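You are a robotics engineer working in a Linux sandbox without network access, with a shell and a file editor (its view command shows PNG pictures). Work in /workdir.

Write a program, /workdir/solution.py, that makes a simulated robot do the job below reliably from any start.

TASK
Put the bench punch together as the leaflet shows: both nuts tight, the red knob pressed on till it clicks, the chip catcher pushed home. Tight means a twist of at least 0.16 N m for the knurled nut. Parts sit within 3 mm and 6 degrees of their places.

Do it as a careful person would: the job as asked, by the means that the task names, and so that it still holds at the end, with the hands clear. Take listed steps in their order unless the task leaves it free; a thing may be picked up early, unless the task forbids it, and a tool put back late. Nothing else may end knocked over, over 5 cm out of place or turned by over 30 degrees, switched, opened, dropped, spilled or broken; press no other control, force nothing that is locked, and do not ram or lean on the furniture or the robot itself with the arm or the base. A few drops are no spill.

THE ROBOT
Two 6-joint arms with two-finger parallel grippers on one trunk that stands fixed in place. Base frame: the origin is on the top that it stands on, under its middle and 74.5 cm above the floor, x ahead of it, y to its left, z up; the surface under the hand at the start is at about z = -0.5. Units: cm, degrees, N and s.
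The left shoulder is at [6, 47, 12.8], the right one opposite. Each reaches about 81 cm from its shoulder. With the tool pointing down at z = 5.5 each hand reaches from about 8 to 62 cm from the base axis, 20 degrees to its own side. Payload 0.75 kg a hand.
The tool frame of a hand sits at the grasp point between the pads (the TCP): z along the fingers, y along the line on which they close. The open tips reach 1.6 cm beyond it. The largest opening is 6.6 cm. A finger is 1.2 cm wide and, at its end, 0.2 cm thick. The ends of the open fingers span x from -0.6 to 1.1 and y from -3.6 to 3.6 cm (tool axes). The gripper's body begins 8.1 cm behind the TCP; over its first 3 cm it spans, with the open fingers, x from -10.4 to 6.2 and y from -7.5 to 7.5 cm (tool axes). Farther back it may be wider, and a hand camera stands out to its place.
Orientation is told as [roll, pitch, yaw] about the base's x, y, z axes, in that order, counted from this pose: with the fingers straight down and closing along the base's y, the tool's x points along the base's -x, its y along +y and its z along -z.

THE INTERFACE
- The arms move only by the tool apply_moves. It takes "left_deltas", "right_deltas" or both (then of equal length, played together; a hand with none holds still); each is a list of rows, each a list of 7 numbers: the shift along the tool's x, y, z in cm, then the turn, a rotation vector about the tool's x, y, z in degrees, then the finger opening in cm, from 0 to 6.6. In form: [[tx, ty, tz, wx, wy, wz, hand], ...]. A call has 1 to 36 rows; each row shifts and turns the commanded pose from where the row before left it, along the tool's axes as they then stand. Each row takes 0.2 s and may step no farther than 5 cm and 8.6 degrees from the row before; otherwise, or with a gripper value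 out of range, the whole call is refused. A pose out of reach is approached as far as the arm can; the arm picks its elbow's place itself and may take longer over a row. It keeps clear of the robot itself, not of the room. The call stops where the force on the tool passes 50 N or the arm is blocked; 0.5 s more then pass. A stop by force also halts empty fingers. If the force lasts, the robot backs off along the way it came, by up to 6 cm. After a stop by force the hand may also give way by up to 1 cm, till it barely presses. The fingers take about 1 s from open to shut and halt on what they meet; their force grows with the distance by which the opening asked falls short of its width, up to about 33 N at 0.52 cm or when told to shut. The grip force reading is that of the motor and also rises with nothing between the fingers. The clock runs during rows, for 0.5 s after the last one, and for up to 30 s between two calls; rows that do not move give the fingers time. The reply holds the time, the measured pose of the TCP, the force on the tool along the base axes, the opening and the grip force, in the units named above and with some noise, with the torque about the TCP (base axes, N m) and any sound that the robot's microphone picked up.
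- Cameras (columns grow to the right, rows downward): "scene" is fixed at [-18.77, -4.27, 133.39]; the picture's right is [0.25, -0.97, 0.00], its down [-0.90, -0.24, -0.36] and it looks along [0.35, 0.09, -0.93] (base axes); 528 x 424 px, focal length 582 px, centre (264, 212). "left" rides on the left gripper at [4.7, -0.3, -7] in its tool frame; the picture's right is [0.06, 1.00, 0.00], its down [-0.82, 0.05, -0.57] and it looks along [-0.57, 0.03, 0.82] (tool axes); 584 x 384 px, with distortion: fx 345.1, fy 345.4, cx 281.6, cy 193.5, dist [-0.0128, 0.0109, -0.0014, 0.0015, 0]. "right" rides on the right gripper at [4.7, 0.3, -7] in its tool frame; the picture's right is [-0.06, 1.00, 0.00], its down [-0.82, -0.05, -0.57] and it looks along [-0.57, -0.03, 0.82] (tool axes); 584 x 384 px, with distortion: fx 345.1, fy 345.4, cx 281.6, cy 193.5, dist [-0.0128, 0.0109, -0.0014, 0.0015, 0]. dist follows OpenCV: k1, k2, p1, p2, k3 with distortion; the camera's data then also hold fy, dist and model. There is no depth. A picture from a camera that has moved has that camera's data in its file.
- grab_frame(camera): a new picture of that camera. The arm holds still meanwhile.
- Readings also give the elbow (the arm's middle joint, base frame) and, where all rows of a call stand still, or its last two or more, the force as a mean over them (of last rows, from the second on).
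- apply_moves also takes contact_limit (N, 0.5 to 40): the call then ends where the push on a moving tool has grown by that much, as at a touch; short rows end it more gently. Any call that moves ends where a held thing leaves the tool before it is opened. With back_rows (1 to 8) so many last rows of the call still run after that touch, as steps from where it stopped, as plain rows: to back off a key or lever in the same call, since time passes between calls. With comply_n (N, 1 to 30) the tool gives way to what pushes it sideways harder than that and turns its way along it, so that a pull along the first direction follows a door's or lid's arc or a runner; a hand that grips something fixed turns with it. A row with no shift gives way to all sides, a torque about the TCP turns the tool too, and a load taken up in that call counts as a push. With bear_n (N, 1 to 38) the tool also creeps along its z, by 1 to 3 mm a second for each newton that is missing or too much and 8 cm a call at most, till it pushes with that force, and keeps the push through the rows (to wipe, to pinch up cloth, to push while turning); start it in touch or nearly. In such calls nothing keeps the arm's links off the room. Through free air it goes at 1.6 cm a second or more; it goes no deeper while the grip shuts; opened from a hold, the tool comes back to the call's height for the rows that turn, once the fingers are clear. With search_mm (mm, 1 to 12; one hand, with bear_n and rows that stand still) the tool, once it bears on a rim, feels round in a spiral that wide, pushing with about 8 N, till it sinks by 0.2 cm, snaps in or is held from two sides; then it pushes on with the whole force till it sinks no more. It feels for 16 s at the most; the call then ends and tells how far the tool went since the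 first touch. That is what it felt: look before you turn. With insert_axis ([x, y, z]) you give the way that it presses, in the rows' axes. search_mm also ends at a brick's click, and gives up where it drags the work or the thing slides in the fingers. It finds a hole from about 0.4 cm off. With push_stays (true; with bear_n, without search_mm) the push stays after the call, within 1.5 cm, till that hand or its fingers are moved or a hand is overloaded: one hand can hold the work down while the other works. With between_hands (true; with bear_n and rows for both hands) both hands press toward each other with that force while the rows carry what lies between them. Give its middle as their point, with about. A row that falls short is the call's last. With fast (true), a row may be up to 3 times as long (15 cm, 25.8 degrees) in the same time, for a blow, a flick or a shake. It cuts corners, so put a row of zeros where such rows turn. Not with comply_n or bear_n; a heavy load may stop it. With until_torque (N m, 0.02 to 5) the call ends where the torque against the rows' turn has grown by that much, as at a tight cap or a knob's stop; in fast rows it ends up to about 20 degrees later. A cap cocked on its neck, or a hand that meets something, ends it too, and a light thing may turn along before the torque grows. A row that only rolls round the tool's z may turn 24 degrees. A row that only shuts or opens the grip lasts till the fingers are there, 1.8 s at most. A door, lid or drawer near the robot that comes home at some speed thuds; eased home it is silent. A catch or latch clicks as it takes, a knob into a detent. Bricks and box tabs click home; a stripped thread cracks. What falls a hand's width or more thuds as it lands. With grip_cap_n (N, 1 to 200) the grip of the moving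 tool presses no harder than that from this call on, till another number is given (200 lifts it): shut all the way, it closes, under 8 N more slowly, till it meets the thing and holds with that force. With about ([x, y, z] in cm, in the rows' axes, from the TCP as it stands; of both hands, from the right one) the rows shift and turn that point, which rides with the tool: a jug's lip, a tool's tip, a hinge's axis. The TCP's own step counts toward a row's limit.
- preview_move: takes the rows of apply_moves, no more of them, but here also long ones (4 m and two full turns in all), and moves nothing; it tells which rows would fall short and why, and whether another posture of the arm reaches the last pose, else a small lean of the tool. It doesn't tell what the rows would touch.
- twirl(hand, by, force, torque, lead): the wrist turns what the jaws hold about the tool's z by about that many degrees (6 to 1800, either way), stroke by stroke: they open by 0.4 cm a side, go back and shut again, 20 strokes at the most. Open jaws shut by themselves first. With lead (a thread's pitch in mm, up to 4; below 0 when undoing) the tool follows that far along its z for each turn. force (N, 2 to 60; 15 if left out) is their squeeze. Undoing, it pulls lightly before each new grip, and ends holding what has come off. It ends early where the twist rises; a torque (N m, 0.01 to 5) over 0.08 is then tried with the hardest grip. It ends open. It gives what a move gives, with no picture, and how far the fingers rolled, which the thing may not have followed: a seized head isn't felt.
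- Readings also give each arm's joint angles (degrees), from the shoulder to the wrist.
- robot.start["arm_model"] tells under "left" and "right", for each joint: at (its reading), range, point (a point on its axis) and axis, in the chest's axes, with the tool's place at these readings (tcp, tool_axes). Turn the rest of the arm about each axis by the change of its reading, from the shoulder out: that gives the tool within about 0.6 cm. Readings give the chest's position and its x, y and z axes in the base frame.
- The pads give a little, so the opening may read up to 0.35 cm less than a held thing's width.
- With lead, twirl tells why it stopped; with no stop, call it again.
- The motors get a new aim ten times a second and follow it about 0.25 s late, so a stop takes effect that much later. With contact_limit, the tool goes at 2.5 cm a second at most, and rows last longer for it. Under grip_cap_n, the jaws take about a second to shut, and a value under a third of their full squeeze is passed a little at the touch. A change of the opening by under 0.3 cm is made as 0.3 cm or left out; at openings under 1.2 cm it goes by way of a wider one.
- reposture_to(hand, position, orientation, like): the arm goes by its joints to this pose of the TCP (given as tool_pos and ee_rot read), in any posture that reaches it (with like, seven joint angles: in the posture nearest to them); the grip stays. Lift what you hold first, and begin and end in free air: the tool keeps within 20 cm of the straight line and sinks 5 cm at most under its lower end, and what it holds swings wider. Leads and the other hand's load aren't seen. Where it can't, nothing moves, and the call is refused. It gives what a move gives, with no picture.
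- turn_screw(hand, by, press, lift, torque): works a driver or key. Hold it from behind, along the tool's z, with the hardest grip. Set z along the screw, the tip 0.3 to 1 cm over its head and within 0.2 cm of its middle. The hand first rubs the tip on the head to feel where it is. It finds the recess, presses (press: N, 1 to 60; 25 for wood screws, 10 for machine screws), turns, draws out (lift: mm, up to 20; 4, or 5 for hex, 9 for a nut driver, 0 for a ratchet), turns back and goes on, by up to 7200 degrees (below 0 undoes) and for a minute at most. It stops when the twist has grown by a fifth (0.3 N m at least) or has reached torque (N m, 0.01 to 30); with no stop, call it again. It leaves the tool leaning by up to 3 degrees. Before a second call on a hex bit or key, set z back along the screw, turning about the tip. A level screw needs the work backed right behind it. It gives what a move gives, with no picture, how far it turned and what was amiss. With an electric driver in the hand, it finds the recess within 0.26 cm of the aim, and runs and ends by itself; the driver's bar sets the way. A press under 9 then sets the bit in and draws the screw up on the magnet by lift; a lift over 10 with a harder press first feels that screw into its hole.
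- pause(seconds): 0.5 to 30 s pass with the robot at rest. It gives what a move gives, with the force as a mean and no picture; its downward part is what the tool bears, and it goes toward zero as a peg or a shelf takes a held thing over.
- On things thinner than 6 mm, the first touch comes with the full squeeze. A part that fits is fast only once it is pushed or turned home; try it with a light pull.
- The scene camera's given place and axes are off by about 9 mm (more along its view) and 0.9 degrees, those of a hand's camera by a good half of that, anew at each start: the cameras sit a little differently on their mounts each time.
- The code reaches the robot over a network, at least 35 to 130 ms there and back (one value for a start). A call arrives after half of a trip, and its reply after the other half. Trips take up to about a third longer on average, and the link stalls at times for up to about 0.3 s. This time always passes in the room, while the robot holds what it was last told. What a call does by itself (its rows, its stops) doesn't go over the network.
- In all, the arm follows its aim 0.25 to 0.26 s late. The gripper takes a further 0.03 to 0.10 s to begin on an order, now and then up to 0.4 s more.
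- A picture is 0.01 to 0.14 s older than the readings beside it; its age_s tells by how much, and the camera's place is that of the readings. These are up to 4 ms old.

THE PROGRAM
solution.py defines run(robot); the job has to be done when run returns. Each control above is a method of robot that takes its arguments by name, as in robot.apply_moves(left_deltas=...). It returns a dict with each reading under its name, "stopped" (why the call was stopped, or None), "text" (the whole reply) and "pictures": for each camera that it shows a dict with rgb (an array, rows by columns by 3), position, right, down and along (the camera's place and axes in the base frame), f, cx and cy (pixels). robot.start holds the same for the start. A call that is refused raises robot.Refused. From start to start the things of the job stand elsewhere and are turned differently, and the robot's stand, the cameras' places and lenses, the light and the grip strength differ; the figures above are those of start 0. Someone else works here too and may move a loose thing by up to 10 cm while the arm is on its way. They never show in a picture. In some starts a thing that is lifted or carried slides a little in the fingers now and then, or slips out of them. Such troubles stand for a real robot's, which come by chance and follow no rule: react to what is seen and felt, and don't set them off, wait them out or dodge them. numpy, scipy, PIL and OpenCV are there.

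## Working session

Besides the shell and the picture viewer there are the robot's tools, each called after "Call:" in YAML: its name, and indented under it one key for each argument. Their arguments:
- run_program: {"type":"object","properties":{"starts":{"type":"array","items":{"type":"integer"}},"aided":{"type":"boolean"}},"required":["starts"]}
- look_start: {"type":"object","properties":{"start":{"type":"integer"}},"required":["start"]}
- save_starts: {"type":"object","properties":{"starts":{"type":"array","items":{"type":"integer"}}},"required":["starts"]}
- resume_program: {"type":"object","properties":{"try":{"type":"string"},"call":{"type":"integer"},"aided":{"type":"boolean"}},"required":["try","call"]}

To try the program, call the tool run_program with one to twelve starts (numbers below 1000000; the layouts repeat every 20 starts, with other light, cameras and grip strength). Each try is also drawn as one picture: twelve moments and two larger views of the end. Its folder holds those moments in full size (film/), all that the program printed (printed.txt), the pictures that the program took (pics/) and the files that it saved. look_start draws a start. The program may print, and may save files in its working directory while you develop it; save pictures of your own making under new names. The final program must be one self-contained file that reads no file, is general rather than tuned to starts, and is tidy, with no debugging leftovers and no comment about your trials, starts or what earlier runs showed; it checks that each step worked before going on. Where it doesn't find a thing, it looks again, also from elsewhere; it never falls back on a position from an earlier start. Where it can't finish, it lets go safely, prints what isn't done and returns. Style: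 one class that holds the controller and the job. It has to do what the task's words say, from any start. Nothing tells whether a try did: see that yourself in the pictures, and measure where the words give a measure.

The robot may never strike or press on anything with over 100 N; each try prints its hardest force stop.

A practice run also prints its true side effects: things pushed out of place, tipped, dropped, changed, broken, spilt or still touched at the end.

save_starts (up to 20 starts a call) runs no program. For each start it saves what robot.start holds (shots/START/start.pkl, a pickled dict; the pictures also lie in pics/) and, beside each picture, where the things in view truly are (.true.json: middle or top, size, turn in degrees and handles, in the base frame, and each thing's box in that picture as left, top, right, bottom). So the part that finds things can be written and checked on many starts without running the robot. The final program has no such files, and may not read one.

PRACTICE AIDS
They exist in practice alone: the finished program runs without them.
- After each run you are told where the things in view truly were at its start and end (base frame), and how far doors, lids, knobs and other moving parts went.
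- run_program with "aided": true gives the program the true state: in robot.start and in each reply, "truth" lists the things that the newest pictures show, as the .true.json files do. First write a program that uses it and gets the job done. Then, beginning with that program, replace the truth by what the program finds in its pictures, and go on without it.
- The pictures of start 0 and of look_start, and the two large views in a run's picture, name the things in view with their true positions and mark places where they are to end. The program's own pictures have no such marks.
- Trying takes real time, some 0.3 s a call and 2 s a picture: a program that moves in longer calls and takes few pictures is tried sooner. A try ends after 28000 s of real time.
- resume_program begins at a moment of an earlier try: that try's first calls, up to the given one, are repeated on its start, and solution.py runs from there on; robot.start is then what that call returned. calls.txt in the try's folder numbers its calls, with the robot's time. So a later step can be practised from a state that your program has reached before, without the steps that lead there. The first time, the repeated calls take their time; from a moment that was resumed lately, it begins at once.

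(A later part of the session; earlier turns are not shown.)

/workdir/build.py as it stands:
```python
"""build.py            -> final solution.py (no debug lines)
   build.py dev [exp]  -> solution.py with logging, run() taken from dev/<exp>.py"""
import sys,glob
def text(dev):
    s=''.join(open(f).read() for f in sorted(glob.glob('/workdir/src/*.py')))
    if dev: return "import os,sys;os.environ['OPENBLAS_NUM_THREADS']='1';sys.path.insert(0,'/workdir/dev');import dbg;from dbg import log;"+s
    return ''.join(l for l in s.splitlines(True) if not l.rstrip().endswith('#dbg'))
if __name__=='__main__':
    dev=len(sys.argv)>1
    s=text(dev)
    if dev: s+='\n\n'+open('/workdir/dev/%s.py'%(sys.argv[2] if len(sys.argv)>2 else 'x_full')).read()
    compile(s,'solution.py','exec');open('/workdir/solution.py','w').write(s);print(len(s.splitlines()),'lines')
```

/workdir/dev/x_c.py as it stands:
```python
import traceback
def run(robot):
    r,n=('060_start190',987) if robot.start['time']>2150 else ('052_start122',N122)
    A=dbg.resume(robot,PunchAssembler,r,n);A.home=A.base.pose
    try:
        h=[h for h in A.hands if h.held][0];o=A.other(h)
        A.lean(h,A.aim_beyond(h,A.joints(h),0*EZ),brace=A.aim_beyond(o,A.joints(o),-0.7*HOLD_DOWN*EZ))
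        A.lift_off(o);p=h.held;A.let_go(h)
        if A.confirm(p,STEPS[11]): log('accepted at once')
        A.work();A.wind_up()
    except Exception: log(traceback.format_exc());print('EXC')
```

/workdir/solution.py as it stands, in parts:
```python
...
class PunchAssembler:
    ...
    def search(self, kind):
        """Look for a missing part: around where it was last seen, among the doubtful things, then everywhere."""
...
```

```bash
cd /workdir && cp tmp/src_063/h_hand.py src/h_hand.py && cat src/i_job.py
```

```text
    # ------------------------------------------------------------------------ fitting parts

    def gauge(self, hand, seat):
        """Look at the held part and the base together; returns the part's place as this arm finds it here."""
        view = self.look(hand)
        self.check_grip(hand, view)
        view.load = self.load_of(hand)
        return self.track_base([view]) @ seat

    def gaps(self, hand, place):
        """Where the spots that have to fit are, seen from where they belong."""
        spots = mating_spots(hand.held.kind)
        return apply(inv(place) @ self.tool(hand) @ hand.grip, spots) - spots

    def height(self, hand, place):
        return self.gaps(hand, place)[:, 2].max()

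    def astray(self, hand, place):
        return norm(self.gaps(hand, place)[:, :2], axis=1).max()

    def lower(self, hand, place, height, pace=0.08):
        """Take the held part straight down to a height over its place, or until something stops it."""
        drop = self.gaps(hand, place)[:, 2].mean() - height
        self.glide(hand, shift(-drop * place[:3, 2]) @ self.tool(hand), pace, touching=True)
        log("  down", height, self.gaps(hand, place))  #dbg

    def feel_round(self, hand):
        """Have the robot feel round for the hole. That leaves its aim unknown, until a stop at a touch resets it."""
        if self.send(hand, [hand.aim] * 3, True, bear_n=4, search_mm=4, insert_axis=(-self.tool(hand)[2, :3]).tolist()):
            aims = [self.reach(hand, shift(0, 0, -0.1 * row) @ forward(hand.chain, hand.aim)) for row in range(1, 21)]
            self.send(hand, aims, True, contact_limit=0.5)

    def mate(self, hand, seat, entry):
        """Offer the held part up to its hole or post, a little differently each time, until it sinks in."""
        kind, misses, taken = hand.held.kind, [], hand.grip
        depth, hover = {"bush": 0.25, "spring": 0.2, "pin": 0.45, "nut": 0.2}.get(kind, 0.4), 3.6 if kind == "pin" else 1.8

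        def sunk():
            return np.clip(np.median(misses or entry), entry, entry + 0.25) - self.height(hand, place)

        self.carry(hand, self.base.pose @ seat @ shift(0, 0, entry + hover))
        place = self.gauge(hand, seat)
        if kind == "pin":
            self.sneak(hand, place @ shift(0, 0, entry + 2.4) @ inv(hand.grip), 0.6 * EZ)
            self.lower(hand, place, entry + 1.2)
        for attempt in range(6 if kind == "spring" else 12):
            aside = turn(EZ, 137 * attempt)[:3, 0] * 0.04 * np.sqrt(attempt)
            tool = place @ shift(aside + (entry + 0.4) * EZ) @ inv(hand.grip)
            turned, risen = angle_between(taken[:3, 2], hand.grip[:3, 2]), apply(inv(taken) - inv(hand.grip), PADS)[2]
            if attempt and (risen > 0.55 or (turned > 8 and self.cramp(hand, tool, EZ) > 4)):
                raise RuntimeError("the %s has shifted too far in the fingers" % kind)
            self.sneak(hand, tool, (0.6 if kind == "pin" else 1.0) * EZ)
            log("  hover", attempt, self.gaps(hand, place) - entry * EZ)  #dbg
            self.lower(hand, place, entry - 0.8)
            if kind != "spring" and 0 < sunk() < depth + 0.1 and self.astray(hand, place) < 0.35:
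                self.lower(hand, place, entry - 1.2, 0.2)
            astray = self.astray(hand, place)
            on_rim = sunk() > -0.4 and astray < 0.7 and (sunk() < 0.7 * depth or astray > 0.35)
            if attempt % 2 and kind in ROUND and on_rim:
                misses.append(self.height(hand, place))
                self.feel_round(hand)
            place = self.gauge(hand, seat)
            log("  seen", self.gaps(hand, place) - entry * EZ, dbg.truth(self, kind))  #dbg
            if sunk() > depth and self.astray(hand, place) < (0.35 if kind == "spring" else 0.6):
                return place
            misses.append(self.height(hand, place))
            self.glide(hand, shift(0, 0, 0.9) @ self.tool(hand), 0.3)
        raise RuntimeError("the %s would not go in" % kind)

    def slide_down(self, hand, seat, place):
        """Take a part that has entered down to its place, wiggling it over the posts' shoulders and wherever it binds.

        If one end has caught, the part is set level again; if it has missed its post, the part is eased off and offered
        up anew. A pin binds only if it is held crookedly.
        """
        kind, shoulder, top, setbacks, bound = hand.held.kind, SHOULDER_Z - seat[2, 3], POST_Z - seat[2, 3], 0, False
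        while (height := self.height(hand, place)) > SEATED + 0.03 * setbacks:
            if setbacks > (2 if kind == "pin" else 8) or (kind in ROUND and height > top):
                raise RuntimeError("the %s sticks" % kind)
            if kind in FLAT and (height > top or (height > shoulder and self.astray(hand, place) > 0.33)):
                for goal in (height - 0.3, top + 0.8):
                    self.glide(hand, place @ shift(0, 0, goal) @ inv(hand.grip), 0.04, wiggle=0.8, touching=True)
                    log("  eased off", self.gaps(hand, place), self.look(hand) and dbg.truth(self, kind))  #dbg
                place, setbacks, bound = self.mate(hand, seat, top), setbacks + 2, False
                continue
            above, askew = kind in FLAT and height > shoulder - 0.3, np.ptp(self.gaps(hand, place)[:, 2]) > 0.6
            goal = min(height, shoulder) if askew and above else height - 0.3 if askew else max(height - 1.3, -0.35)
            wiggle = 0.8 * (above or askew or bound)
            self.glide(hand, place @ shift(0, 0, goal) @ inv(hand.grip), 0.04 if wiggle else 0.2,
                       wiggle=wiggle, touching=True)
            log("  slide", goal, self.gaps(hand, place))  #dbg
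            if wiggle or self.height(hand, place) > max(SEATED, height - 0.5):
                place = self.gauge(hand, seat)
                log("  bound?", self.gaps(hand, place), dbg.truth(self, hand.held.kind))  #dbg
            bound = self.height(hand, place) > height - 0.4
            setbacks += bound

    def tighten(self, hand, twist):
        """Turn on by small steps; True once the nut stands the given twist."""
        self.bear(hand, -8 * EZ)
        for _ in range(9):
            self.roll(hand, hand.aim[5] + 0.8, 1)
            log("  twist", -self.tool(hand)[:3, 2] @ self.reply[hand.name + "_moment"], hand.aim[5], hand.read[5])  #dbg
            if -self.tool(hand)[:3, 2] @ self.reply[hand.name + "_moment"] > twist + WRIST_FRICTION:
                return True
        return False

    def screw_down(self, hand, place):
        """Turn the nut down stroke by stroke until it stands well over the twist asked for, as far as the pads allow."""
        twist = 2.2 * TIGHT
        for _ in range(15):
            pose = self.tool(hand) @ hand.grip
            self.bear(hand, -5 * EZ)
            stuck = not self.roll(hand, 160, 9, until_torque=0.12)
            tight = stuck and self.tighten(hand, twist)
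            self.bear(hand, 0 * EZ)
            hand.grip = inv(self.tool(hand)) @ pose
            self.check_grip(hand, self.look(hand))
            log("  stroke", self.gaps(hand, place), dbg.truth(self, "nut"))  #dbg
            if tight and self.height(hand, place) < 0.45:
                return
            twist = max(twist - 0.3 * TIGHT * stuck, 1.3 * TIGHT)
            self.wind_back(hand, hand.held)
        raise RuntimeError("the nut did not come tight")

    def wind_back(self, hand, nut):
        """Open, turn the wrist back well clear of the bar, and take the nut anew with the wrist's axis along the post."""
        self.release(hand, 1.6)
        if apply(self.tool(hand), TIPS)[2] < self.table + SHOULDER_Z + 0.7:
            self.glide(hand, shift(0, 0, 1.5) @ self.tool(hand), 0.3)
        self.roll(hand, -168, 23)
        for tolerance in (0.18, 0.22, 0.26):
            tool = self.tool(hand)
            pads = apply(tool, PADS * [0.1, 1, 1])
            error = pads - apply(nut.pose, 0.9 * EZ)
            log("  back", error, angle_between(tool[:3, 2], -EZ))  #dbg
            if norm([*error * [1, 1, 0.6], 0.12 * angle_between(tool[:3, 2], -EZ)]) < tolerance:
                break
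            self.sneak(hand, shift(-error) @ about(pads, swing(tool[:3, 2], -EZ)) @ tool, 0.6 * EZ)
        self.clasp(hand, nut)

    def draw_near(self):
        """Shift and turn the base a little, by its fence, if no arm reaches over a post with its fingers straight down."""
        def spare(pose):
            wrists = apply(pose, mating_spots("bar") + (POST_Z + 3.8 + self.hands[0].chain.hand) * EZ)
            return np.max([hand.chain.upper + hand.chain.fore - norm(wrists - hand.chain.shoulder, axis=1)
                           for hand in self.hands], axis=0).min()

        def cost(pose):
            moved = inv(self.home) @ pose
            return (norm(moved[:2, 3]) / 4) ** 3 + abs(heading(moved[:, 0]) / 26) ** 3 + max(0, 3.2 - spare(pose)) ** 2 / 8

        base, feet = self.base, self.base.shape.points[::6]
        for _ in range(4):
            if spare(base.pose) > 1.8:
                return
            goals = sorted((base.pose @ shift(x, y, 0) @ turn(EZ, yaw)
                            for x, y, yaw in lattice(span(3, 0.5), span(3, 0.5), span(20, 2))), key=cost)
            goal = min(goals[:150], key=lambda pose: cost(pose) - min(self.room_at(apply(pose, feet), [base]).min(), 0.7))
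            if any(self.set_aside(part) for part in self.lying(*ROUND)
                   if distance_to(base.shape, apply(inv(goal) @ part.pose, part.shape.points)).min() < 1.2):
                continue
            grips = [(grip, base.pose @ inv(grip.pose)) for grip in self.grips_for(base)]
            hand = self.grasp(base, *self.handiest(base, grips, (goal - base.pose)[:3, 3]))
            log("draw", spare(goal), to_twist(inv(self.home) @ goal), hand.name)  #dbg
            for _ in range(2):
                rest = (goal - self.tool(hand) @ hand.grip)[:3, 3] * [1, 1, 0]
                self.glide(hand, goal @ inv(hand.grip), 0.12, touching=True, force=2 * rest / max(norm(rest), 1))
            self.bear(hand, 0 * EZ)
            self.let_go(hand)
            self.track_base(self.survey(hand, [base.pose[:2, 3]]), 4)
            log("drawn", spare(base.pose), to_twist(inv(self.home) @ base.pose))  #dbg

    def touch(self, thing, hand, points):
        """Set the shut fingertips down on one of some points of a thing, as near its middle as is handy."""
        options = [(Record(hand=hand, width=0, fitting=(point[0] / 5.5) ** 2),
                    shift(spot + 0.6 * EZ) @ self.stance(hand, spot, *angles) @ shift(-TIPS))
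                   for point, spot in zip(points, apply(thing.pose, points))
                   for angles in itertools.product(range(0, 36, 7), span(24, 12), span(150, 30))]
        _, tool = self.handiest(None, options, 0.5 * EZ)
        hand.tried.append(self.reach(hand, tool))
        self.set_opening(hand, 0)
        self.travel(hand, self.reach(hand, tool @ shift(0, 0, -3)))
        self.sneak(hand, tool, -tool[:3, 2])
        self.glide(hand, shift(0, 0, -1) @ tool, 0.15, touching=True)
        return hand

    def lift_off(self, hand):
        self.bear(hand, 0 * EZ)
        self.glide(hand, shift(0, 0, 0.6) @ self.tool(hand) @ shift(0, 0, -3), 0.3)

    def press_knob(self, knob):
        """Press on the knob, harder and harder, until it clicks."""
        hand = self.nearer_hand(middle_of(knob))
        self.park(self.other(hand))
        self.touch(knob, hand, [knob.shape.high[2] * EZ])
        for force in (10, 18, 24, 28, 32, 36, 40):
            if self.clicked() or not self.bear(hand, -force * EZ):
                break
        self.lift_off(hand)
        if not self.clicked():
            raise RuntimeError("the knob did not click")

    def clicked(self):
        return "snap" in self.heard or "click" in self.heard

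    def drive(self, hand, pose, way, most):
        """Take the held part one way to a pose in short steps; where it sticks, push ever harder, up to most N.

        The other hand bears on the base and pushes against it. Once the part has moved up to near the pose, the push
        grows only once more, unless it is firm already, and it ends where the base gives way.
        """
        tool, helper = pose @ inv(hand.grip), self.other(hand)
        force, braced, short = 0, self.tool(helper), (tool - self.tool(hand))[:3, 3] @ way
        near = min(short - 0.6, 1.2)
        while short > 0.3 and force <= most and norm(apply(self.tool(helper) - braced, TIPS)) < 1:
            joints = self.reach(hand, shift(-max(short - 0.9, 0) * way) @ tool)
            self.lean(hand, self.aim_beyond(hand, joints, force * way),
                      brace=self.aim_beyond(helper, self.joints(helper), -HOLD_DOWN * EZ - min(2 + force, 20) * way))
            before, short = short, (tool - self.tool(hand))[:3, 3] @ way
            log("  drive", force, short, (self.tool(hand) - tool)[:3, 3] + short * way, np.array(self.reply[hand.name + "_wrist_force"]), apply(self.tool(helper) - braced, TIPS) @ self.base.pose[:3, :3], np.array(self.reply[helper.name + "_wrist_force"]))  #dbg
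            if short < 1.2 and norm(self.reply[hand.name + "_wrist_force"]) > 38:
                break
            most = min(most, force + 3) if short < near else most
            force += 3 * (short > before - 0.3)
        if force:
            self.lean(hand, self.aim_beyond(hand, self.joints(hand), 0 * way),
                      brace=self.aim_beyond(helper, self.joints(helper), -0.7 * HOLD_DOWN * EZ))

    def slide_in(self, hand, step, entered):
        """Push the catcher into its tight slot as far as this grip allows, while the other hand holds the base down.

        It comes with its far end dipped, so that this end keeps to the slot's floor.
        """
        dipped = shift(step.entry) @ about(hand.held.shape.high[1] * EY, turn(EX, -5))
        if not entered:
            self.carry(hand, self.base.pose @ step.seat @ shift(0, -0.8, 1.5) @ dipped)
        place = self.gauge(hand, step.seat)
        way = place[:3, 1]
        short = next((share for share in (0, 0.5)
                      if self.cramp(hand, place @ shift(share * step.short) @ inv(hand.grip), -way) < 2.5), 1)
        goal = place @ shift(short * step.short if short else 0.7 * EY)
        hand.bound_for = [self.reach(hand, goal @ inv(hand.grip))]
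        helper = self.touch(self.base, self.other(hand), [(x, 3.85, DECK_Z) for x in span(10.5, 3.5)])
        log("  helper", short, apply(inv(self.base.pose) @ self.tool(helper), TIPS))  #dbg
        for attempt in range(4 if self.bear(helper, -0.5 * HOLD_DOWN * EZ) else 0):
            if attempt or not entered:
                self.sneak(hand, place @ shift(0, -0.5, 0.7) @ dipped @ inv(hand.grip), 0.7 * EZ)
                for ahead, up in ((0.9, 0.6), (1.1, 0.5), (1.2, -0.4 - 0.1 * attempt)):
                    self.glide(hand, place @ shift(0, ahead, up) @ dipped @ inv(hand.grip), 0.15, touching=True)
                self.drive(hand, place @ shift(0, 2.4, -0.6) @ dipped, way, 3)
            if self.gaps(hand, place)[0, 1] > step.entry[1] + 0.8:
                self.drive(hand, goal, way, 27)
            log("  slid", to_twist(inv(place) @ self.tool(hand) @ hand.grip), self.look(hand) and dbg.truth(self, "catcher"))  #dbg
            if self.gaps(hand, place)[0, 1] > step.entry[1] + 2.6:
                return self.lift_off(helper)
            self.drive(hand, place @ shift(step.entry - 0.8 * EY), -way, 21)
            if self.has_entered("catcher", self.tool(hand) @ hand.grip, step):
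                break
            self.glide(hand, shift(0, 0, 2) @ self.tool(hand), 0.3, touching=True)
            place = self.gauge(hand, step.seat)
        self.lift_off(helper)
        raise RuntimeError("the catcher would not go in")

    # ------------------------------------------------------------------------ the job

    def has_entered(self, kind, pose, step):
        """Whether a part at a pose is caught on a post or in the slot that lead to a step's place."""
        local, way = inv(self.base.pose @ step.seat) @ pose, unit(step.entry)
        depth = norm(step.entry) - (apply(local, mating_spots(kind)) @ way).min()
        return (kind == step.kind and local[2, 2] > 0.97 and CAUGHT_AT.get(kind, np.inf) < depth < norm(step.entry) + 1.2
                and norm(np.cross(local[:3, 3], way)) < (0.7 if kind in ROUND else 2.0))

    def confirm(self, part, step):
        """Look whether a part that was let go sits at its place; if not, note where it is on the way there."""
        hand, views = self.nearer_hand(middle_of(part)), []
        for _ in range(3):
            views += self.close_view(hand, part, views)
            if len(views) > 1:
                place = self.track_base(views, 3) @ step.seat
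                found = self.trace(part, place, step.entry, views)
                off = norm(apply(found.pose - place, part.shape.middle))
                if part.kind == "catcher":
                    off = max(off, *apply(place - found.pose, part.shape.points) @ place[:3, 1] + 0.05)
                log("confirm", part.kind, found.share, found.merit, off, to_twist(inv(place) @ found.pose), dbg.truth(self, part.kind))  #dbg
                if found.share > 0.45 and off < 0.3 and angle_between(found.pose[:3, 2], place[:3, 2]) < 6:
                    part.pose = self.base.pose @ step.seat
                    return True
        if len(views) > 1 and found.merit > 4:
            part.pose, part.step = found.pose, None
        else:
            self.lose(part, middle_of(part))
        return False

    def trace(self, part, place, entry, views):
        """The best fit of a part at its place or anywhere along the way there."""
        offsets = np.outer(np.linspace(-0.2, 1.1, 60), entry)[:, None] + lattice(span(0.3, 0.15), span(0.3, 0.15))
        play = 0.2 if part.kind == "catcher" else 5
        poses = [place @ turn(EX, roll) @ turn(EY, pitch) for roll, pitch, _ in lattice(span(play, play), span(play, play))]
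        guesses = [pose for _, pose in self.match(part.shape, views, poses, offsets.reshape(-1, 3) @ place[:3, :3].T, 3)[:4]]
        seated, *others = [self.fit(part, views, pose, [0.2] * 3 + [play, play, 2 if part.kind in FLAT else 0.01])
                           for pose in [place] + guesses]
        log("  trace", *["%.0f:%.1f" % (fit.merit, norm(apply(fit.pose - place, part.shape.middle))) for fit in [seated] + others])  #dbg
        return max([seated] + others, key=lambda fit: 1.25 * fit.merit + 2 if fit is seated else fit.merit)

    def insert(self, step, entered):
        """Bring a part to a step's place and let it go there; one that has already entered is taken as it sits."""
        goal = self.base.pose @ shift(step.short) @ step.seat
        if entered:
            self.park(*self.hands)
            options = [(grip, tool) for grip in self.grips_for(entered)
                       for tool in entered.pose @ SYMMETRIES[step.kind] @ inv(grip.pose)]
            hand = self.grasp(entered, *self.handiest(entered, options, (self.base.pose @ step.seat - entered.pose)[:3, 3]))
            turned = min(goal @ SYMMETRIES[step.kind], key=lambda pose: norm(pose - self.tool(hand) @ hand.grip))
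        else:
            hand, self.heard = self.fetch(step), ""
            turned = self.best_turned(hand, [goal], self.way_out(step))
        part, hand.grip = hand.held, hand.grip @ inv(turned) @ goal
        if step.kind == "catcher":
            self.slide_in(hand, step, entered)
        else:
            place = self.gauge(hand, step.seat) if entered else self.mate(hand, step.seat, norm(step.entry))
            if step.kind == "nut":
                self.screw_down(hand, place)
            else:
                self.slide_down(hand, step.seat, place)
        self.let_go(hand)
        return part

    def caught_part(self, step):
        return next((part for part in self.lying(step.kind) if self.has_entered(part.kind, part.pose, step)), None)

    def do_step(self, step):
        part = self.caught_part(step)
        if step.kind in ("bush", "guide") and not part:
            self.draw_near()
        if not part or step.kind != "knob":
            part = self.insert(step, part)
        if step.kind == "knob":
            self.press_knob(part)
        if not self.confirm(part, step):
            raise RuntimeError("the %s does not sit right" % step.kind)
        self.tick_off(step, part)

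    def tick_off(self, step, part):
        part.step = step.number
        for hand in self.hands:
            hand.tried = []
        log("DONE", step.number, step.kind)  #dbg

    def still_holds(self, hand):
        """Whether a hand holds anything; a part that has left the fingers counts as lost."""
        if hand.held and hand.width < hand.girth / 3:
            self.lose(hand.held, self.tool(hand)[:3, 3])
            hand.held, hand.bound_for = None, []
        return hand.held is not None

    def free_hands(self, step):
        """Get both hands empty and clear: a part that has entered stays, any other is laid on the table.

        The fingertips may touch the table then, so room for them is asked only a little above it.
        """
        for hand in self.hands:
            part = hand.held
            if part is self.base or (self.still_holds(hand)
                                     and self.has_entered(part.kind, self.tool(hand) @ hand.grip, step)):
                self.let_go(hand)
            if self.elbow_room(hand) < 1:
                self.glide(hand, shift(LIFT) @ self.tool(hand), 0.4)
            if self.still_holds(hand):
                hand.girth = hand.girth if self.has_hold(hand) else hand.width + 0.1
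                places = [shift(EZ) @ place for place in self.free_places(part)]
                self.put_down(hand, shift(-EZ) @ self.best_turned(hand, places, LIFT))

    def take_stock(self, step):
        """After a mishap, make sure of the base, of the step's parts, which may be in place already, and of bare springs."""
        part = self.caught_part(step)
        self.track_base(self.survey(self.nearer_hand(self.base.pose[:3, 3]), [self.base.pose[:2, 3]]), 12)
        for loose in self.lying(step.kind):
            if not (part or self.caught_part(step)):
                self.inspect(loose)
        place, part = self.base.pose @ step.seat, part or self.caught_part(step)
        spot = self.last_seen.get(step.kind, place[:3, 3] * (self.missing(step.kind) > 0))
        if not part and norm((spot - place[:3, 3])[:2]) < 3 + norm(step.entry[:2]):
            part = make_thing(step.kind, merit=2 * SURE) if step.kind in ROUND else self.all_of(step.kind)[0]
            self.forget(part)
            self.things.append(part)
            part.pose = place @ shift(step.entry)
        if part and self.confirm(part, step) and step.kind not in ("nut", "knob"):
            self.tick_off(step, part)
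        for spring in self.fitted():
            if spring.kind == "spring" and spring.step + len(PAIR) in [due.number for due in self.open_steps()]:
                self.confirm(spring, STEPS[spring.step])

    def open_steps(self):
        return [step for step in STEPS if all(thing.step != step.number for thing in self.things)]

    def work(self):
        """Take the leaflet's steps in order; a step that goes wrong is begun anew, a few times."""
        failures, mishap = [0] * len(STEPS), None
        while self.open_steps() and max(failures) < TRIES:
            step = mishap or self.open_steps()[0]
            try:
                if mishap:
                    self.free_hands(step)
                    self.take_stock(step)
                else:
                    self.do_step(step)
                mishap = None
            except self.troubles as trouble:
                log("TROUBLE", step.number, trouble if type(trouble) is RuntimeError else dbg.trace())  #dbg
                mishap, self.cause = step, trouble
                failures[step.number] += 1

    def wind_up(self):
        """Leave both hands empty and clear of the work; a part that can't be carried off is lowered where it is."""
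        for attempt in range(TRIES):
            try:
                for hand in self.hands:
                    if hand.held and attempt > 2:
                        self.glide(hand, shift(0, 0, -self.elbow_room(hand)) @ self.tool(hand), 0.3, touching=True)
                        self.let_go(hand)
                if self.open_steps():
                    self.free_hands(self.open_steps()[0])
                self.park(*self.hands)
                return
            except self.troubles as trouble:
                log("WIND UP", dbg.trace())  #dbg
                self.cause = self.cause or trouble

    def assemble(self):
        try:
            self.learn_bench()
            self.home = self.base.pose
            self.work()
        except self.troubles as trouble:
            log("GAVE UP", dbg.trace())  #dbg
            self.cause = trouble
        self.wind_up()
        if self.open_steps():
            print("Stopped, as %s. Not fitted: %s." % (self.cause, ", ".join(step.kind for step in self.open_steps())))
        else:
            print("The bench punch is together.")


def run(robot):
    PunchAssembler(robot).assemble()
```

```bash
cd /workdir && sed -n 980,1000p runs/060_start190/calls.txt | cut -c1-200; echo; sed -n 1128,1150p runs/052_start122/calls.txt | cut -c1-200; cat dev/dbg.py
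```

```text
980 2161.7 s apply_moves
981 2163.5 s apply_moves
982 2165.3 s apply_moves
983 2167.1 s apply_moves
984 2168.9 s apply_moves
985 2170.8 s apply_moves
986 2172.6 s apply_moves
987 2174.4 s apply_moves
988 2176.2 s apply_moves
989 2178.0 s apply_moves
990 2179.8 s apply_moves
991 2181.7 s apply_moves
992 2181.8 s grab_frame
993 2183.6 s apply_moves
994 2186.8 s apply_moves
995 2188.0 s apply_moves
996 2190.0 s apply_moves
997 2195.8 s apply_moves
998 2198.1 s apply_moves
999 2198.2 s grab_frame
1000 2201.1 s apply_moves

1128 1796.6 s apply_moves
1129 1798.4 s apply_moves
1130 1800.3 s apply_moves
1131 1802.1 s apply_moves
1132 1803.9 s apply_moves
1133 1805.8 s apply_moves
1134 1807.6 s apply_moves
1135 1809.4 s apply_moves
1136 1811.2 s apply_moves
1137 1813.1 s apply_moves
1138 1814.9 s apply_moves
1139 1815.0 s grab_frame
1140 1816.9 s apply_moves
1141 1820.1 s apply_moves
1142 1821.3 s apply_moves
1143 1823.4 s apply_moves
1144 1829.2 s apply_moves
1145 1831.3 s apply_moves
1146 1831.5 s grab_frame
1147 1835.1 s apply_moves
1148 1835.3 s grab_frame
1149 1843.8 s apply_moves
import os,pickle,time,numpy as np,cv2
cv2.setNumThreads(1)
_S={'A':None,'n':0}
def fmt(a):
    if isinstance(a,(float,np.floating)): return '%.2f'%a
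    if isinstance(a,np.ndarray): return '['+' '.join('%.2f'%x for x in a.ravel())+']'
    return str(a)
def log(*a):
    A=_S['A'];t=A.reply['time'] if A else 0
    line='%4d %5.0f %4.0f '%(_S['n'],t,time.process_time())+' '.join(fmt(x) for x in a)
    if _S.get('echo'): print(line)
    else: open('log.txt','a').write(line+'\n')
def state(A):
    ix=lambda t:None if t is None else [o is t for o in A.things].index(True)
    return dict(table=A.table,things=[{k:v for k,v in vars(t).items() if k not in('shape','views')} for t in A.things],
        hands=[{**{k:v for k,v in vars(h).items() if k not in('held',)},'held':ix(h.held)} for h in A.hands])
def restore(A,s):
    A.table=s['table']
    mk=type(A).__init__.__globals__['make_thing'];A.things=[mk(d['kind']) for d in s['things']];A.base=A.all_of('base')[0]
    for t,d in zip(A.things,s['things']): vars(t).update(d)
    for h,d in zip(A.hands,s['hands']):
        vars(h).update(d);h.held=None if d['held'] is None else A.things[d['held']]
def keep(A,hand,picture): pass
class Spy:
    """records every call with the controller's state before it"""
    def __init__(s,robot,first=None):
        s.r=robot;s.start=robot.start;s.Refused=robot.Refused;s.truth={}
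        s.f=open('calls.pkl','wb');pickle.dump(dict(n=0,name='start',reply=robot.start,first=first),s.f);s.last=robot.start.get('truth')
    def __getattr__(s,name):
        def call(**kw):
            st=pickle.dumps(state(_S['A'])) if _S['A'] else None
            r=getattr(s.r,name)(**kw);_S['n']+=1
            if r.get('truth'): s.last=r['truth']
            q=dict(r);q['pictures']={c:{k:v for k,v in p.items() if k!='rgb'} for c,p in (r.get('pictures') or {}).items()}
            pickle.dump(dict(n=_S['n'],name=name,kw=kw,reply=q,state=st),s.f);s.f.flush()
            extra=[l for l in r['text'].split('\n') if l.strip() and not l.startswith(('left_','right_','chest','time')) and 'joints allow' not in l]
            if name!='grab_frame' and (extra or r['stopped']): log('  >>',name,r['stopped'],' / '.join(extra)[:400])
            return r
        return call
def calls(d):
    o=[]
    with open(d+'/calls.pkl','rb') as f:
        while True:
            try:o.append(pickle.load(f))
            except Exception:return o
KIND={'bench punch base':'base','chip catcher':'catcher','guide block':'guide','press bar':'bar','die bush':'bush','punch spring':'spring','cutter pin':'pin','knurled nut':'nut','palm knob':'knob','punch parts board':'parts board','punch bar board':'bar board','punch leaflet':'leaflet'}
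def resume(robot,cls,run,n):
    """controller as it stood after call n of an earlier run"""
    C=calls('/workdir/runs/'+run);now=robot.start
    first=C[0].get('first') or C[0]['reply']
    spy=Spy(robot,first);spy.start=first;A=cls(spy)
    c=([c for c in C if c['n']==n+1] or C[-1:])[0];restore(A,pickle.loads(c['state']))
    for h,d in zip(A.hands,pickle.loads([c for c in C if c['n']==n][0]['state'])['hands']): h.aim,h.play,h.opening=d['aim'],d['play'],d['opening']
    A.take_readings([c for c in C if c['n']<=n and 'left_tool_pos' in c['reply']][-1]['reply']);_S['A']=A;_S['n']=n
    return A
def truth(A,kind):
    L=getattr(A.robot,'last',None) or [];b=[t for t in L if KIND[t['name']]=='base']
    if not b: return ''
    a=np.radians(b[0]['yaw']);R=np.array([[np.cos(a),np.sin(a),0],[-np.sin(a),np.cos(a),0],[0,0,1]]);o=np.r_[b[0]['centre'][:2],b[0]['foot_top_z'][0]]
    R=A.base.pose[:3,:3].T
    P=[(R@(t['centre']-o),(t['tilt'],t['yaw'])) for t in L if KIND[t['name']]==kind]
    return 'TRUE '+' '.join(fmt(p)+'t%d y%d'%t for p,t in P if abs(p[0])<14 and abs(p[1])<12)+' base '+fmt(o-A.base.pose[:3,3])
def trace():
    import traceback;return traceback.format_exc()
```

```bash
cd /workdir && sed -i 's/N122/1137/' dev/x_c.py && grep -n "drive" runs/060_start190/log.txt | tail -14; echo; grep -n "drive\|slid\|confirm catcher" runs/052_start122/log.txt | tail -24; python3 build.py dev x_c
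```

```text
604: 976  2154  192   drive 3 0.61 [0.13 -0.04 -0.08] [-4.00 -11.40 1.80] [-0.02 0.00 0.00] [4.50 1.50 34.60]
605: 978  2158  192   drive 0 5.85 [0.12 -0.03 -0.33] [0.70 -2.60 0.50] [-0.00 0.01 -0.00] [2.30 -0.50 32.00]
606: 979  2160  192   drive 3 5.84 [0.13 -0.03 -0.34] [-4.00 -10.00 -2.00] [-0.01 0.01 0.01] [3.20 5.00 34.10]
607: 980  2162  192   drive 6 5.83 [0.12 -0.03 -0.33] [-5.40 -15.00 -1.10] [-0.01 0.01 0.01] [4.30 6.80 33.90]
608: 981  2164  192   drive 9 5.69 [0.07 -0.02 -0.33] [-5.20 -16.70 -2.70] [-0.08 -0.12 0.02] [5.10 4.80 27.40]
609: 982  2165  192   drive 12 5.41 [0.08 -0.02 -0.19] [-7.40 -19.10 -1.00] [-0.29 -0.24 -0.01] [4.70 15.20 33.90]
610: 983  2167  192   drive 15 4.76 [0.12 -0.03 0.07] [-8.50 -20.40 0.40] [-0.35 -0.24 -0.02] [6.10 19.20 36.10]
611: 984  2169  192   drive 15 3.82 [0.08 -0.02 0.02] [-8.30 -20.40 0.50] [-0.31 -0.25 -0.01] [8.20 16.70 35.20]
612: 985  2171  192   drive 15 2.97 [0.11 -0.03 -0.02] [-8.60 -22.00 -0.30] [-0.25 -0.25 -0.01] [9.70 13.60 35.70]
613: 986  2173  192   drive 15 2.05 [0.12 -0.03 -0.04] [-8.20 -21.10 0.50] [-0.24 -0.25 -0.01] [8.00 15.50 35.00]
614: 987  2174  192   drive 15 1.11 [0.13 -0.03 -0.02] [-8.20 -22.30 -0.50] [-0.24 -0.25 -0.01] [8.50 16.20 35.00]
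615: 988  2176  192   drive 15 0.57 [0.18 -0.05 -0.04] [-11.10 -27.50 2.30] [-0.24 -0.25 -0.01] [6.80 15.70 32.80]
616: 989  2178  192   drive 15 0.55 [0.18 -0.05 -0.04] [-7.30 -24.10 -0.90] [-0.24 -0.25 -0.01] [6.90 15.50 33.50]
617: 990  2180  192   drive 18 0.53 [0.18 -0.05 -0.03] [-7.90 -24.80 -1.50] [-0.13 -0.26 0.02] [9.40 15.90 33.00]

817:1105  1754  144   slid [-0.02 -5.13 0.08 0.08 0.23 -1.16] TRUE [-0.07 -7.40 1.70]t2 y-76 base [-0.05 -0.05 -0.02]
819:1106  1756  144   drive 0 2.73 [0.01 -0.05 0.14] [2.90 6.90 -2.40] [-0.01 -0.01 -0.00] [4.00 7.10 33.00]
821:1107  1758  144   drive 3 2.47 [0.02 -0.08 0.23] [5.30 5.90 -2.10] [-0.00 0.00 -0.00] [0.60 6.60 33.90]
823:1108  1760  144   drive 6 -0.89 [-0.04 0.18 0.08] [-0.40 3.70 -0.80] [-0.02 0.00 -0.00] [-5.70 4.00 34.10]
837:1119  1780  144   drive 0 0.92 [0.07 -0.28 0.46] [-1.70 -4.20 4.80] [0.01 -0.01 -0.01] [4.90 3.60 32.00]
839:1120  1782  144   drive 0 0.56 [0.07 -0.30 0.47] [-1.20 -5.40 2.50] [0.01 -0.01 -0.01] [4.60 2.50 32.70]
841:1121  1784  144   drive 0 0.56 [0.07 -0.30 0.47] [-1.40 -2.70 3.30] [0.01 -0.01 -0.01] [3.40 2.70 32.70]
843:1122  1786  144   drive 3 0.55 [0.06 -0.25 0.44] [-5.30 -7.00 5.50] [0.02 -0.00 -0.01] [7.10 2.70 31.50]
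846:1124  1789  145   drive 0 6.04 [0.01 -0.02 0.04] [-2.50 2.70 0.80] [0.01 -0.01 -0.01] [6.90 6.90 33.80]
848:1125  1791  145   drive 3 6.03 [0.01 -0.03 0.04] [-5.90 1.60 -1.00] [0.01 -0.01 -0.01] [10.10 7.80 32.70]
850:1126  1793  145   drive 6 6.02 [0.01 -0.05 0.04] [-8.60 -6.20 0.70] [0.01 -0.01 -0.01] [15.10 8.70 33.00]
852:1127  1795  145   drive 9 6.02 [0.01 -0.05 0.04] [-13.50 -6.40 1.00] [-0.00 -0.01 -0.00] [19.80 10.60 34.10]
854:1128  1797  145   drive 12 5.94 [0.01 -0.04 0.04] [-13.70 -7.80 0.70] [0.01 -0.01 -0.00] [16.80 7.50 31.00]
856:1129  1798  145   drive 15 5.63 [0.01 -0.04 0.04] [-16.70 -3.40 -2.30] [0.01 -0.02 -0.00] [12.50 -2.20 28.90]
858:1130  1800  145   drive 15 5.05 [0.02 -0.07 0.03] [-15.40 -8.70 -2.10] [0.01 -0.02 -0.00] [11.80 -2.20 28.20]
860:1131  1802  145   drive 15 4.64 [0.02 -0.08 0.04] [-16.80 -9.40 -1.30] [0.01 -0.02 -0.00] [12.50 -1.00 27.40]
862:1132  1804  145   drive 15 4.57 [0.02 -0.07 0.02] [-17.90 -9.70 0.20] [0.01 -0.02 -0.00] [12.90 -0.80 26.40]
864:1133  1806  145   drive 18 3.44 [0.02 -0.07 0.03] [-17.10 -12.60 -0.80] [0.02 -0.02 -0.00] [14.70 -1.60 28.20]
866:1134  1808  145   drive 18 2.23 [0.02 -0.08 0.05] [-17.60 -12.50 0.80] [0.02 -0.02 -0.00] [14.70 -3.10 28.40]
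868:1135  1809  145   drive 18 0.77 [0.02 -0.08 0.03] [-15.50 -10.10 -0.50] [0.02 -0.03 -0.00] [14.50 -2.40 27.60]
870:1136  1811  145   drive 18 0.74 [0.01 -0.06 0.04] [-18.90 -7.10 0.40] [0.02 -0.03 -0.00] [13.80 -2.10 27.30]
872:1137  1813  145   drive 21 0.72 [0.01 -0.05 0.04] [-18.70 -7.10 1.10] [0.02 -0.03 -0.00] [14.00 -2.60 27.30]
874:1139  1815  145   slid [0.17 0.05 0.07 0.31 -0.29 0.43] TRUE [0.04 -2.38 1.60]t1 y-75 base [0.09 -0.13 -0.02]
885:1148  1835  147 confirm catcher 0.73 49.62 0.15 [0.00 -0.15 0.02 0.13 -0.01 1.48] TRUE [0.02 -2.47 1.60]t1 y-75 base [-0.05 -0.13 -0.02]
2047 lines
```

Call:
resume_program:
  try: "060_start190"
  call: 987
  aided: true

```text
start 190: the program ran to its end; ended at 2291 s after 49 calls; force stops 0; side effects: none; picture: runs/064_start190/film.png
truly, at the start (base frame, cm): bench punch base middle [31.6, -4.4, 5.7], turned -15.0 degrees; chip catcher middle [21.1, 31.7, 1.4], turned -85.0 degrees; guide block middle [48.1, 31.4, 1.3], turned 64.0 degrees; press bar middle [36.2, 24.7, 2.6], turned -88.0 degrees; die bush middle [29.4, -16.1, 0.6], turned -103.0 degrees; punch spring middle [43.8, -19.9, 1.7], turned -142.0 degrees; cutter pin middle [23.8, -23.9, 2.9], turned 132.0 degrees; die bush middle [38.1, -29.0, 1.4], turned 14.0 degrees; punch spring middle [20.0, -29.8, 0.5], turned -88.0 degrees; cutter pin middle [45.3, -35.1, 2.9], turned 152.0 degrees; knurled nut middle [21.6, -35.0, 0.8], turned -42.0 degrees; knurled nut middle [26.7, -31.6, 1.2], turned -88.0 degrees; palm knob middle [24.2, 14.7, 1.9], turned 3.0 degrees; punch bar board middle [34.0, 24.6, 0.6], turned -88.0 degrees; punch parts board middle [35.6, -27.8, 1.5], turned -88.0 degrees; punch leaflet middle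 [61.1, -4.1, 13.0], turned -89.0 degrees
truly, at the end (base frame, cm): bench punch base middle [31.1, -5.2, 5.7], turned -15.0 degrees; chip catcher middle [30.6, -7.4, 1.3], turned -15.0 degrees; guide block middle [31.1, -5.1, 5.2], turned 165.0 degrees; press bar middle [31.2, -5.2, 10.3], turned -15.0 degrees; die bush middle [35.1, -6.2, 3.2], turned 8.0 degrees; punch spring middle [27.3, -4.2, 6.9], turned -135.0 degrees; cutter pin middle [27.3, -4.1, 6.9], turned 141.0 degrees; die bush middle [27.2, -4.2, 3.2], turned 29.0 degrees; punch spring middle [35.0, -6.1, 6.9], turned 49.0 degrees; cutter pin middle [35.0, -6.2, 6.9], turned -172.0 degrees; knurled nut middle [41.0, -7.8, 11.2], turned -37.0 degrees; knurled nut middle [21.3, -2.6, 11.2], turned -37.0 degrees; palm knob middle [31.2, -5.2, 11.8], turned 4.0 degrees; punch parts board middle [35.6, -27.8, 1.5], turned -88.0 degrees; punch bar board middle [34.0, 24.6, 0.6], turned -88.0 degrees
```

```bash
cd /workdir; cp tmp/final_063.py solution.py; cat runs/064_start190/log.txt | cut -c1-220; cat runs/064_start190/printed.txt
```

```text
 989  2178    2   bear [0.00 0.00 0.00] [0.60 0.10 0.50] [0.07 0.01 0.02]
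 997  2195    4   base 0.72 1451.09 True [0.13 -0.16 0.10 0.08 0.05 0.42]
 997  2195    4   trace 47:0.4 47:0.4 46:0.5 48:0.5 46:0.4
 997  2195    4 confirm catcher 0.73 47.34 0.56 [-0.04 -0.43 -0.07 0.02 0.06 -0.77] TRUE [0.01 -2.79 1.60]t1 y-15 base [-0.55 -0.05 0.13]
1000  2206    6   base 0.73 2225.45 True [-0.05 0.02 0.08 -0.01 0.15 -0.00]
1000  2206    7   trace 64:0.5 66:0.5 66:0.5 65:0.5 66:0.5
1000  2206    7 confirm catcher 0.70 63.98 0.57 [0.01 -0.45 -0.04 0.09 0.16 -0.73] TRUE [0.01 -2.79 1.60]t1 y-15 base [-0.50 -0.09 0.13]
1004  2223    7   before grip 0.50 78.29 [-0.00 -0.05 0.00 0.01 0.01 -1.41]
1008  2230    7     sneak 3 [0.04 0.12 0.05] [0.09 0.10 0.33 -0.54 -0.18 -0.48]
1009  2231    7   gripped catcher 2.30 2.36
1010  2231    7   in hand catcher 0.72 74.65 True [-0.11 -0.03 0.01 -0.07 5.73 0.64]
1010  2231    7   base 0.65 138.21 True [-0.01 0.01 0.02 -0.41 -0.11 -0.39]
1016  2247    8     sneak 3 [0.06 0.00 -0.03] [-0.12 -0.01 0.17 0.31 0.25 0.26]
1017  2249    8   helper 0 [0.14 3.62 3.77]
1018  2251    8   bear [-0.00 -0.00 -14.00] [3.10 -4.10 18.70] [-0.01 0.00 0.00]
1019  2253    8   drive 0 0.77 [0.13 -0.04 -0.18] [-4.40 -11.60 10.30] [-0.01 -0.00 -0.00] [-1.10 4.90 29.40]
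1020  2254    8   drive 3 0.68 [0.12 -0.03 -0.19] [-8.80 -18.00 6.50] [0.00 -0.00 0.01] [1.30 7.70 30.50]
1021  2256    8   drive 6 0.57 [0.09 -0.03 -0.16] [-7.40 -19.00 1.90] [0.00 -0.00 0.01] [4.90 7.40 33.90]
1022  2258    8   drive 9 0.47 [0.10 -0.03 -0.13] [-6.30 -19.20 3.40] [-0.08 -0.16 0.03] [3.90 9.50 31.70]
1023  2260    8   drive 12 0.36 [0.09 -0.02 -0.04] [-7.90 -18.90 -1.10] [-0.09 -0.16 0.03] [3.50 15.90 32.00]
1024  2262    8   drive 15 0.31 [0.09 -0.02 0.00] [-5.60 -20.20 -0.50] [-0.09 -0.16 0.04] [3.40 19.80 32.10]
1026  2264    8   slid [0.13 0.46 -0.01 0.07 -0.44 -0.17] TRUE [0.09 -2.25 1.60]t0 y-15 base [-0.50 -0.10 0.13]
1027  2265    8   bear [0.00 0.00 0.00] [3.40 -4.30 -1.20] [0.05 0.00 0.01]
1035  2285   10   base 0.73 1463.84 True [0.06 -0.03 0.07 -0.27 0.00 0.35]
1035  2285   11   trace 44:0.0 45:0.0 45:0.0 44:0.0 46:0.0
1035  2285   11 confirm catcher 0.72 43.93 0.05 [0.01 0.05 -0.00 0.05 -0.05 0.06] TRUE [0.08 -2.25 1.60]t0 y-15 base [-0.54 -0.05 0.13]
1035  2285   11 DONE 11 catcher
```

```bash
cd /workdir; cmp solution.py tmp/final_063.py && echo "solution = final_063"; diff -rq tmp/src_063 src
python3 - <<'E'
import glob,re,numpy as np
for f in sorted(glob.glob('runs/0[456]*_start*/log.txt')):
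    L=[l for l in open(f) if 'confirm catcher' in l]
    if not L: continue
    l=L[-1]
    m=re.search(r'confirm catcher (\S+) (\S+) (\S+) \[(.*?)\](.*)',l)
    t=np.array(m[4].split(),float)
    off2=-t[1]+abs(np.radians(t[5]))*5.5+0.05
    print(f[5:18],len(L),m[3],'corner %.2f'%off2,'REJECT' if off2>=0.3 else '      ',t[[1,5]],m[5][:32])
E
```

```text
solution = final_063
Files tmp/src_063/i_job.py and src/i_job.py differ
040_start61/l 1 0.18 corner -0.03        [ 0.12 -0.42]  TRUE [-0.02 -2.30 1.60]t1 y-34 
040_start62/l 1 0.06 corner 0.06        [ 0.01 -0.17]  TRUE [-0.03 -2.26 1.60]t1 y-77 
040_start63/l 1 0.11 corner -0.02        [ 0.08 -0.14]  TRUE [0.01 -2.25 1.60]t1 y-21 b
040_start69/l 1 0.16 corner 0.03        [0.05 0.3 ]  TRUE [-0.03 -2.28 1.50]t1 y166 
040_start71/l 1 0.15 corner 0.10        [0.01 0.59]  TRUE [0.02 -2.31 1.60]t0 y-175 
040_start78/l 1 0.11 corner 0.05        [-0.   -0.04]  TRUE [-0.03 -2.34 1.50]t1 y-20 
045_start68/l 1 0.12 corner -0.01        [ 0.09 -0.32]  TRUE [0.05 -2.26 1.60]t0 y43 ba
045_start70/l 1 0.12 corner 0.02        [ 0.04 -0.13]  TRUE [0.07 -2.25 1.60]t1 y-15 b
045_start81/l 1 0.15 corner -0.03        [0.1 0.2]  TRUE [0.00 -2.30 1.60]t1 y-34 b
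045_start82/l 1 0.04 corner 0.06        [ 0.   -0.07]  TRUE [-0.01 -2.26 1.70]t0 y-77 
045_start84/l 1 0.10 corner 0.09        [-0.01  0.35]  TRUE [-0.08 -2.38 1.60]t1 y160 
045_start85/l 1 0.11 corner 0.12        [0.   0.69]  TRUE [-0.00 -2.30 1.50]t1 y-177
045_start89/l 1 0.13 corner 0.01        [0.06 0.26]  TRUE [0.07 -2.28 1.60]t1 y163 b
045_start92/l 1 0.18 corner -0.03        [ 0.1  -0.23]  TRUE [0.11 -2.28 1.60]t1 y-131 
045_start95/l 1 0.18 corner -0.03        [0.11 0.27]  TRUE [-0.07 -2.30 1.50]t1 y178 
045_start97/l 1 0.08 corner 0.03        [ 0.07 -0.5 ]  TRUE [0.02 -2.30 1.50]t0 y-3 ba
050_start108/ 1 0.13 corner 0.03        [ 0.04 -0.19]  TRUE [0.05 -2.28 1.70]t1 y37 ba
050_start117/ 1 0.08 corner -0.02        [0.08 0.1 ]  TRUE [-0.04 -2.33 1.50]t1 y-9 b
052_start120/ 1 0.11 corner -0.03        [0.09 0.07]  TRUE [0.06 -2.20 1.60]t1 y-179 
052_start121/ 1 0.30 corner -0.08        [0.13 0.04]  TRUE [-0.04 -2.22 1.60]t1 y-34 
052_start122/ 1 0.15 corner 0.34 REJECT [-0.15  1.48]  TRUE [0.02 -2.47 1.60]t1 y-75 b
052_start123/ 1 0.19 corner -0.01        [ 0.07 -0.09]  TRUE [-0.04 -2.25 1.60]t1 y-20 
052_start124/ 1 0.05 corner 0.01        [0.04 0.03]  TRUE [-0.04 -2.25 1.60]t1 y160 
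052_start125/ 1 0.13 corner 0.06        [0.01 0.26]  TRUE [0.06 -2.32 1.50]t1 y-174 
052_start126/ 1 0.07 corner 0.01        [0.06 0.18]  TRUE [0.03 -2.20 1.50]t1 y-31 b
052_start127/ 1 0.14 corner -0.04        [0.1  0.15]  TRUE [0.04 -2.24 1.60]t0 y-171 
052_start130/ 1 0.12 corner 0.03        [ 0.06 -0.37]  TRUE [0.08 -2.25 1.60]t1 y-15 b
055_start141/ 1 0.20 corner -0.08        [0.13 0.05]  TRUE [-0.07 -2.22 1.60]t0 y-33 
055_start142/ 1 0.10 corner -0.02        [ 0.1  -0.36]  TRUE [-0.04 -2.26 1.60]t1 y-76 
055_start144/ 1 0.03 corner 0.07        [0.   0.23]  TRUE [0.00 -2.25 1.60]t1 y159 b
055_start145/ 1 0.18 corner -0.05        [ 0.14 -0.41]  TRUE [-0.05 -2.30 1.50]t1 y-176
055_start148/ 1 0.07 corner 0.01        [ 0.05 -0.07]  TRUE [0.07 -2.28 1.60]t1 y36 ba
055_start149/ 1 0.04 corner 0.06        [ 0.03 -0.38]  TRUE [0.01 -2.26 1.60]t1 y167 b
055_start150/ 1 0.15 corner 0.03        [ 0.07 -0.47]  TRUE [-0.06 -2.18 1.60]t1 y-14 
055_start151/ 1 0.15 corner 0.10        [0.01 0.58]  TRUE [-0.01 -2.30 1.60]t1 y-177
055_start152/ 1 0.21 corner -0.02        [ 0.08 -0.09]  TRUE [-0.05 -2.27 1.60]t1 y-131
055_start155/ 1 0.07 corner 0.07        [ 0.06 -0.82]  TRUE [-0.03 -2.20 1.60]t1 y179 
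055_start157/ 1 0.12 corner 0.00        [0.05 0.05]  TRUE [0.04 -2.32 1.50]t1 y-8 ba
055_start158/ 1 0.11 corner 0.02        [0.05 0.18]  TRUE [-0.05 -2.31 1.50]t1 y-18 
060_start180/ 1 0.08 corner 0.09        [0.   0.44]  TRUE [-0.03 -2.30 1.60]t1 y-177
060_start181/ 1 0.17 corner -0.05        [0.11 0.06]  TRUE [-0.09 -2.22 1.60]t1 y-33 
060_start182/ 1 0.17 corner -0.05        [ 0.12 -0.23]  TRUE [-0.03 -2.26 1.60]t0 y-77 
060_start184/ 1 0.03 corner 0.06        [0.   0.14]  TRUE [0.10 -2.21 1.60]t1 y159 b
060_start185/ 1 0.16 corner -0.03        [0.1 0.2]  TRUE [-0.02 -2.30 1.50]t1 y-177
060_start188/ 1 0.15 corner 0.02        [ 0.07 -0.38]  TRUE [0.01 -2.20 1.60]t1 y2 bas
060_start189/ 1 0.18 corner -0.05        [0.14 0.4 ]  TRUE [0.09 -2.25 1.60]t1 y165 b
060_start190/ 1 0.14 corner 0.01        [ 0.09 -0.57]  TRUE [0.07 -2.25 1.60]t1 y-15 b
060_start191/ 1 0.21 corner 0.15        [-0.1  -0.02]  TRUE [-0.14 -2.20 1.60]t1 y-174
060_start192/ 1 0.13 corner 0.00        [0.07 0.21]  TRUE [-0.09 -2.27 1.60]t1 y-130
060_start195/ 1 0.15 corner -0.02        [ 0.07 -0.02]  TRUE [-0.06 -2.30 1.50]t1 y-177
060_start198/ 1 0.13 corner 0.05        [-0.   -0.04]  TRUE [0.02 -2.21 1.60]t1 y-20 b
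064_start190/ 3 0.05 corner 0.01        [0.05 0.06]  TRUE [0.08 -2.25 1.60]t0 y-15 b
```

```bash
cd /workdir && python3 build.py && cp solution.py tmp/final_065.py && rm -rf tmp/src_065 && cp -r src tmp/src_065 && diff tmp/final_063.py solution.py; grep -nE "dbg|log\(|open\(|truth|pickle|TODO|trial" solution.py; grep -nE "^class |^import|^from|print\(" solution.py; python3 -c "import solution; print('imports ok')"
```

```text
2000 lines
1772,1773c1772,1773
<         The other hand bears on the base and pushes against it. Near the pose the push grows only once more, unless it
<         is firm already, and it ends where the base gives way.
---
>         The other hand bears on the base and pushes against it. Once the part has moved up to near the pose, the push
>         grows only once more, unless it is firm already, and it ends where the base gives way.
1776a1777
>         near = min(short - 0.6, 1.2)
1782,1783c1783,1785
<             if short < 1.2:
<                 most = min(most, force + 3 * (norm(self.reply[hand.name + "_wrist_force"]) < 38))
---
>             if short < 1.2 and norm(self.reply[hand.name + "_wrist_force"]) > 38:
>                 break
>             most = min(most, force + 3) if short < near else most
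1839a1842,1843
>                 if part.kind == "catcher":
>                     off = max(off, *apply(place - found.pose, part.shape.points) @ place[:3, 1] + 0.05)
8:import itertools
9:from types import SimpleNamespace as Record
11:import cv2
12:import numpy as np
13:from numpy.linalg import inv, norm
14:from scipy.sparse.csgraph import dijkstra
15:from scipy.spatial.distance import cdist
16:from scipy.spatial.transform import Rotation
570:class PunchAssembler:
1994:            print("Stopped, as %s. Not fitted: %s." % (self.cause, ", ".join(step.kind for step in self.open_steps())))
1996:            print("The bench punch is together.")
imports ok
```

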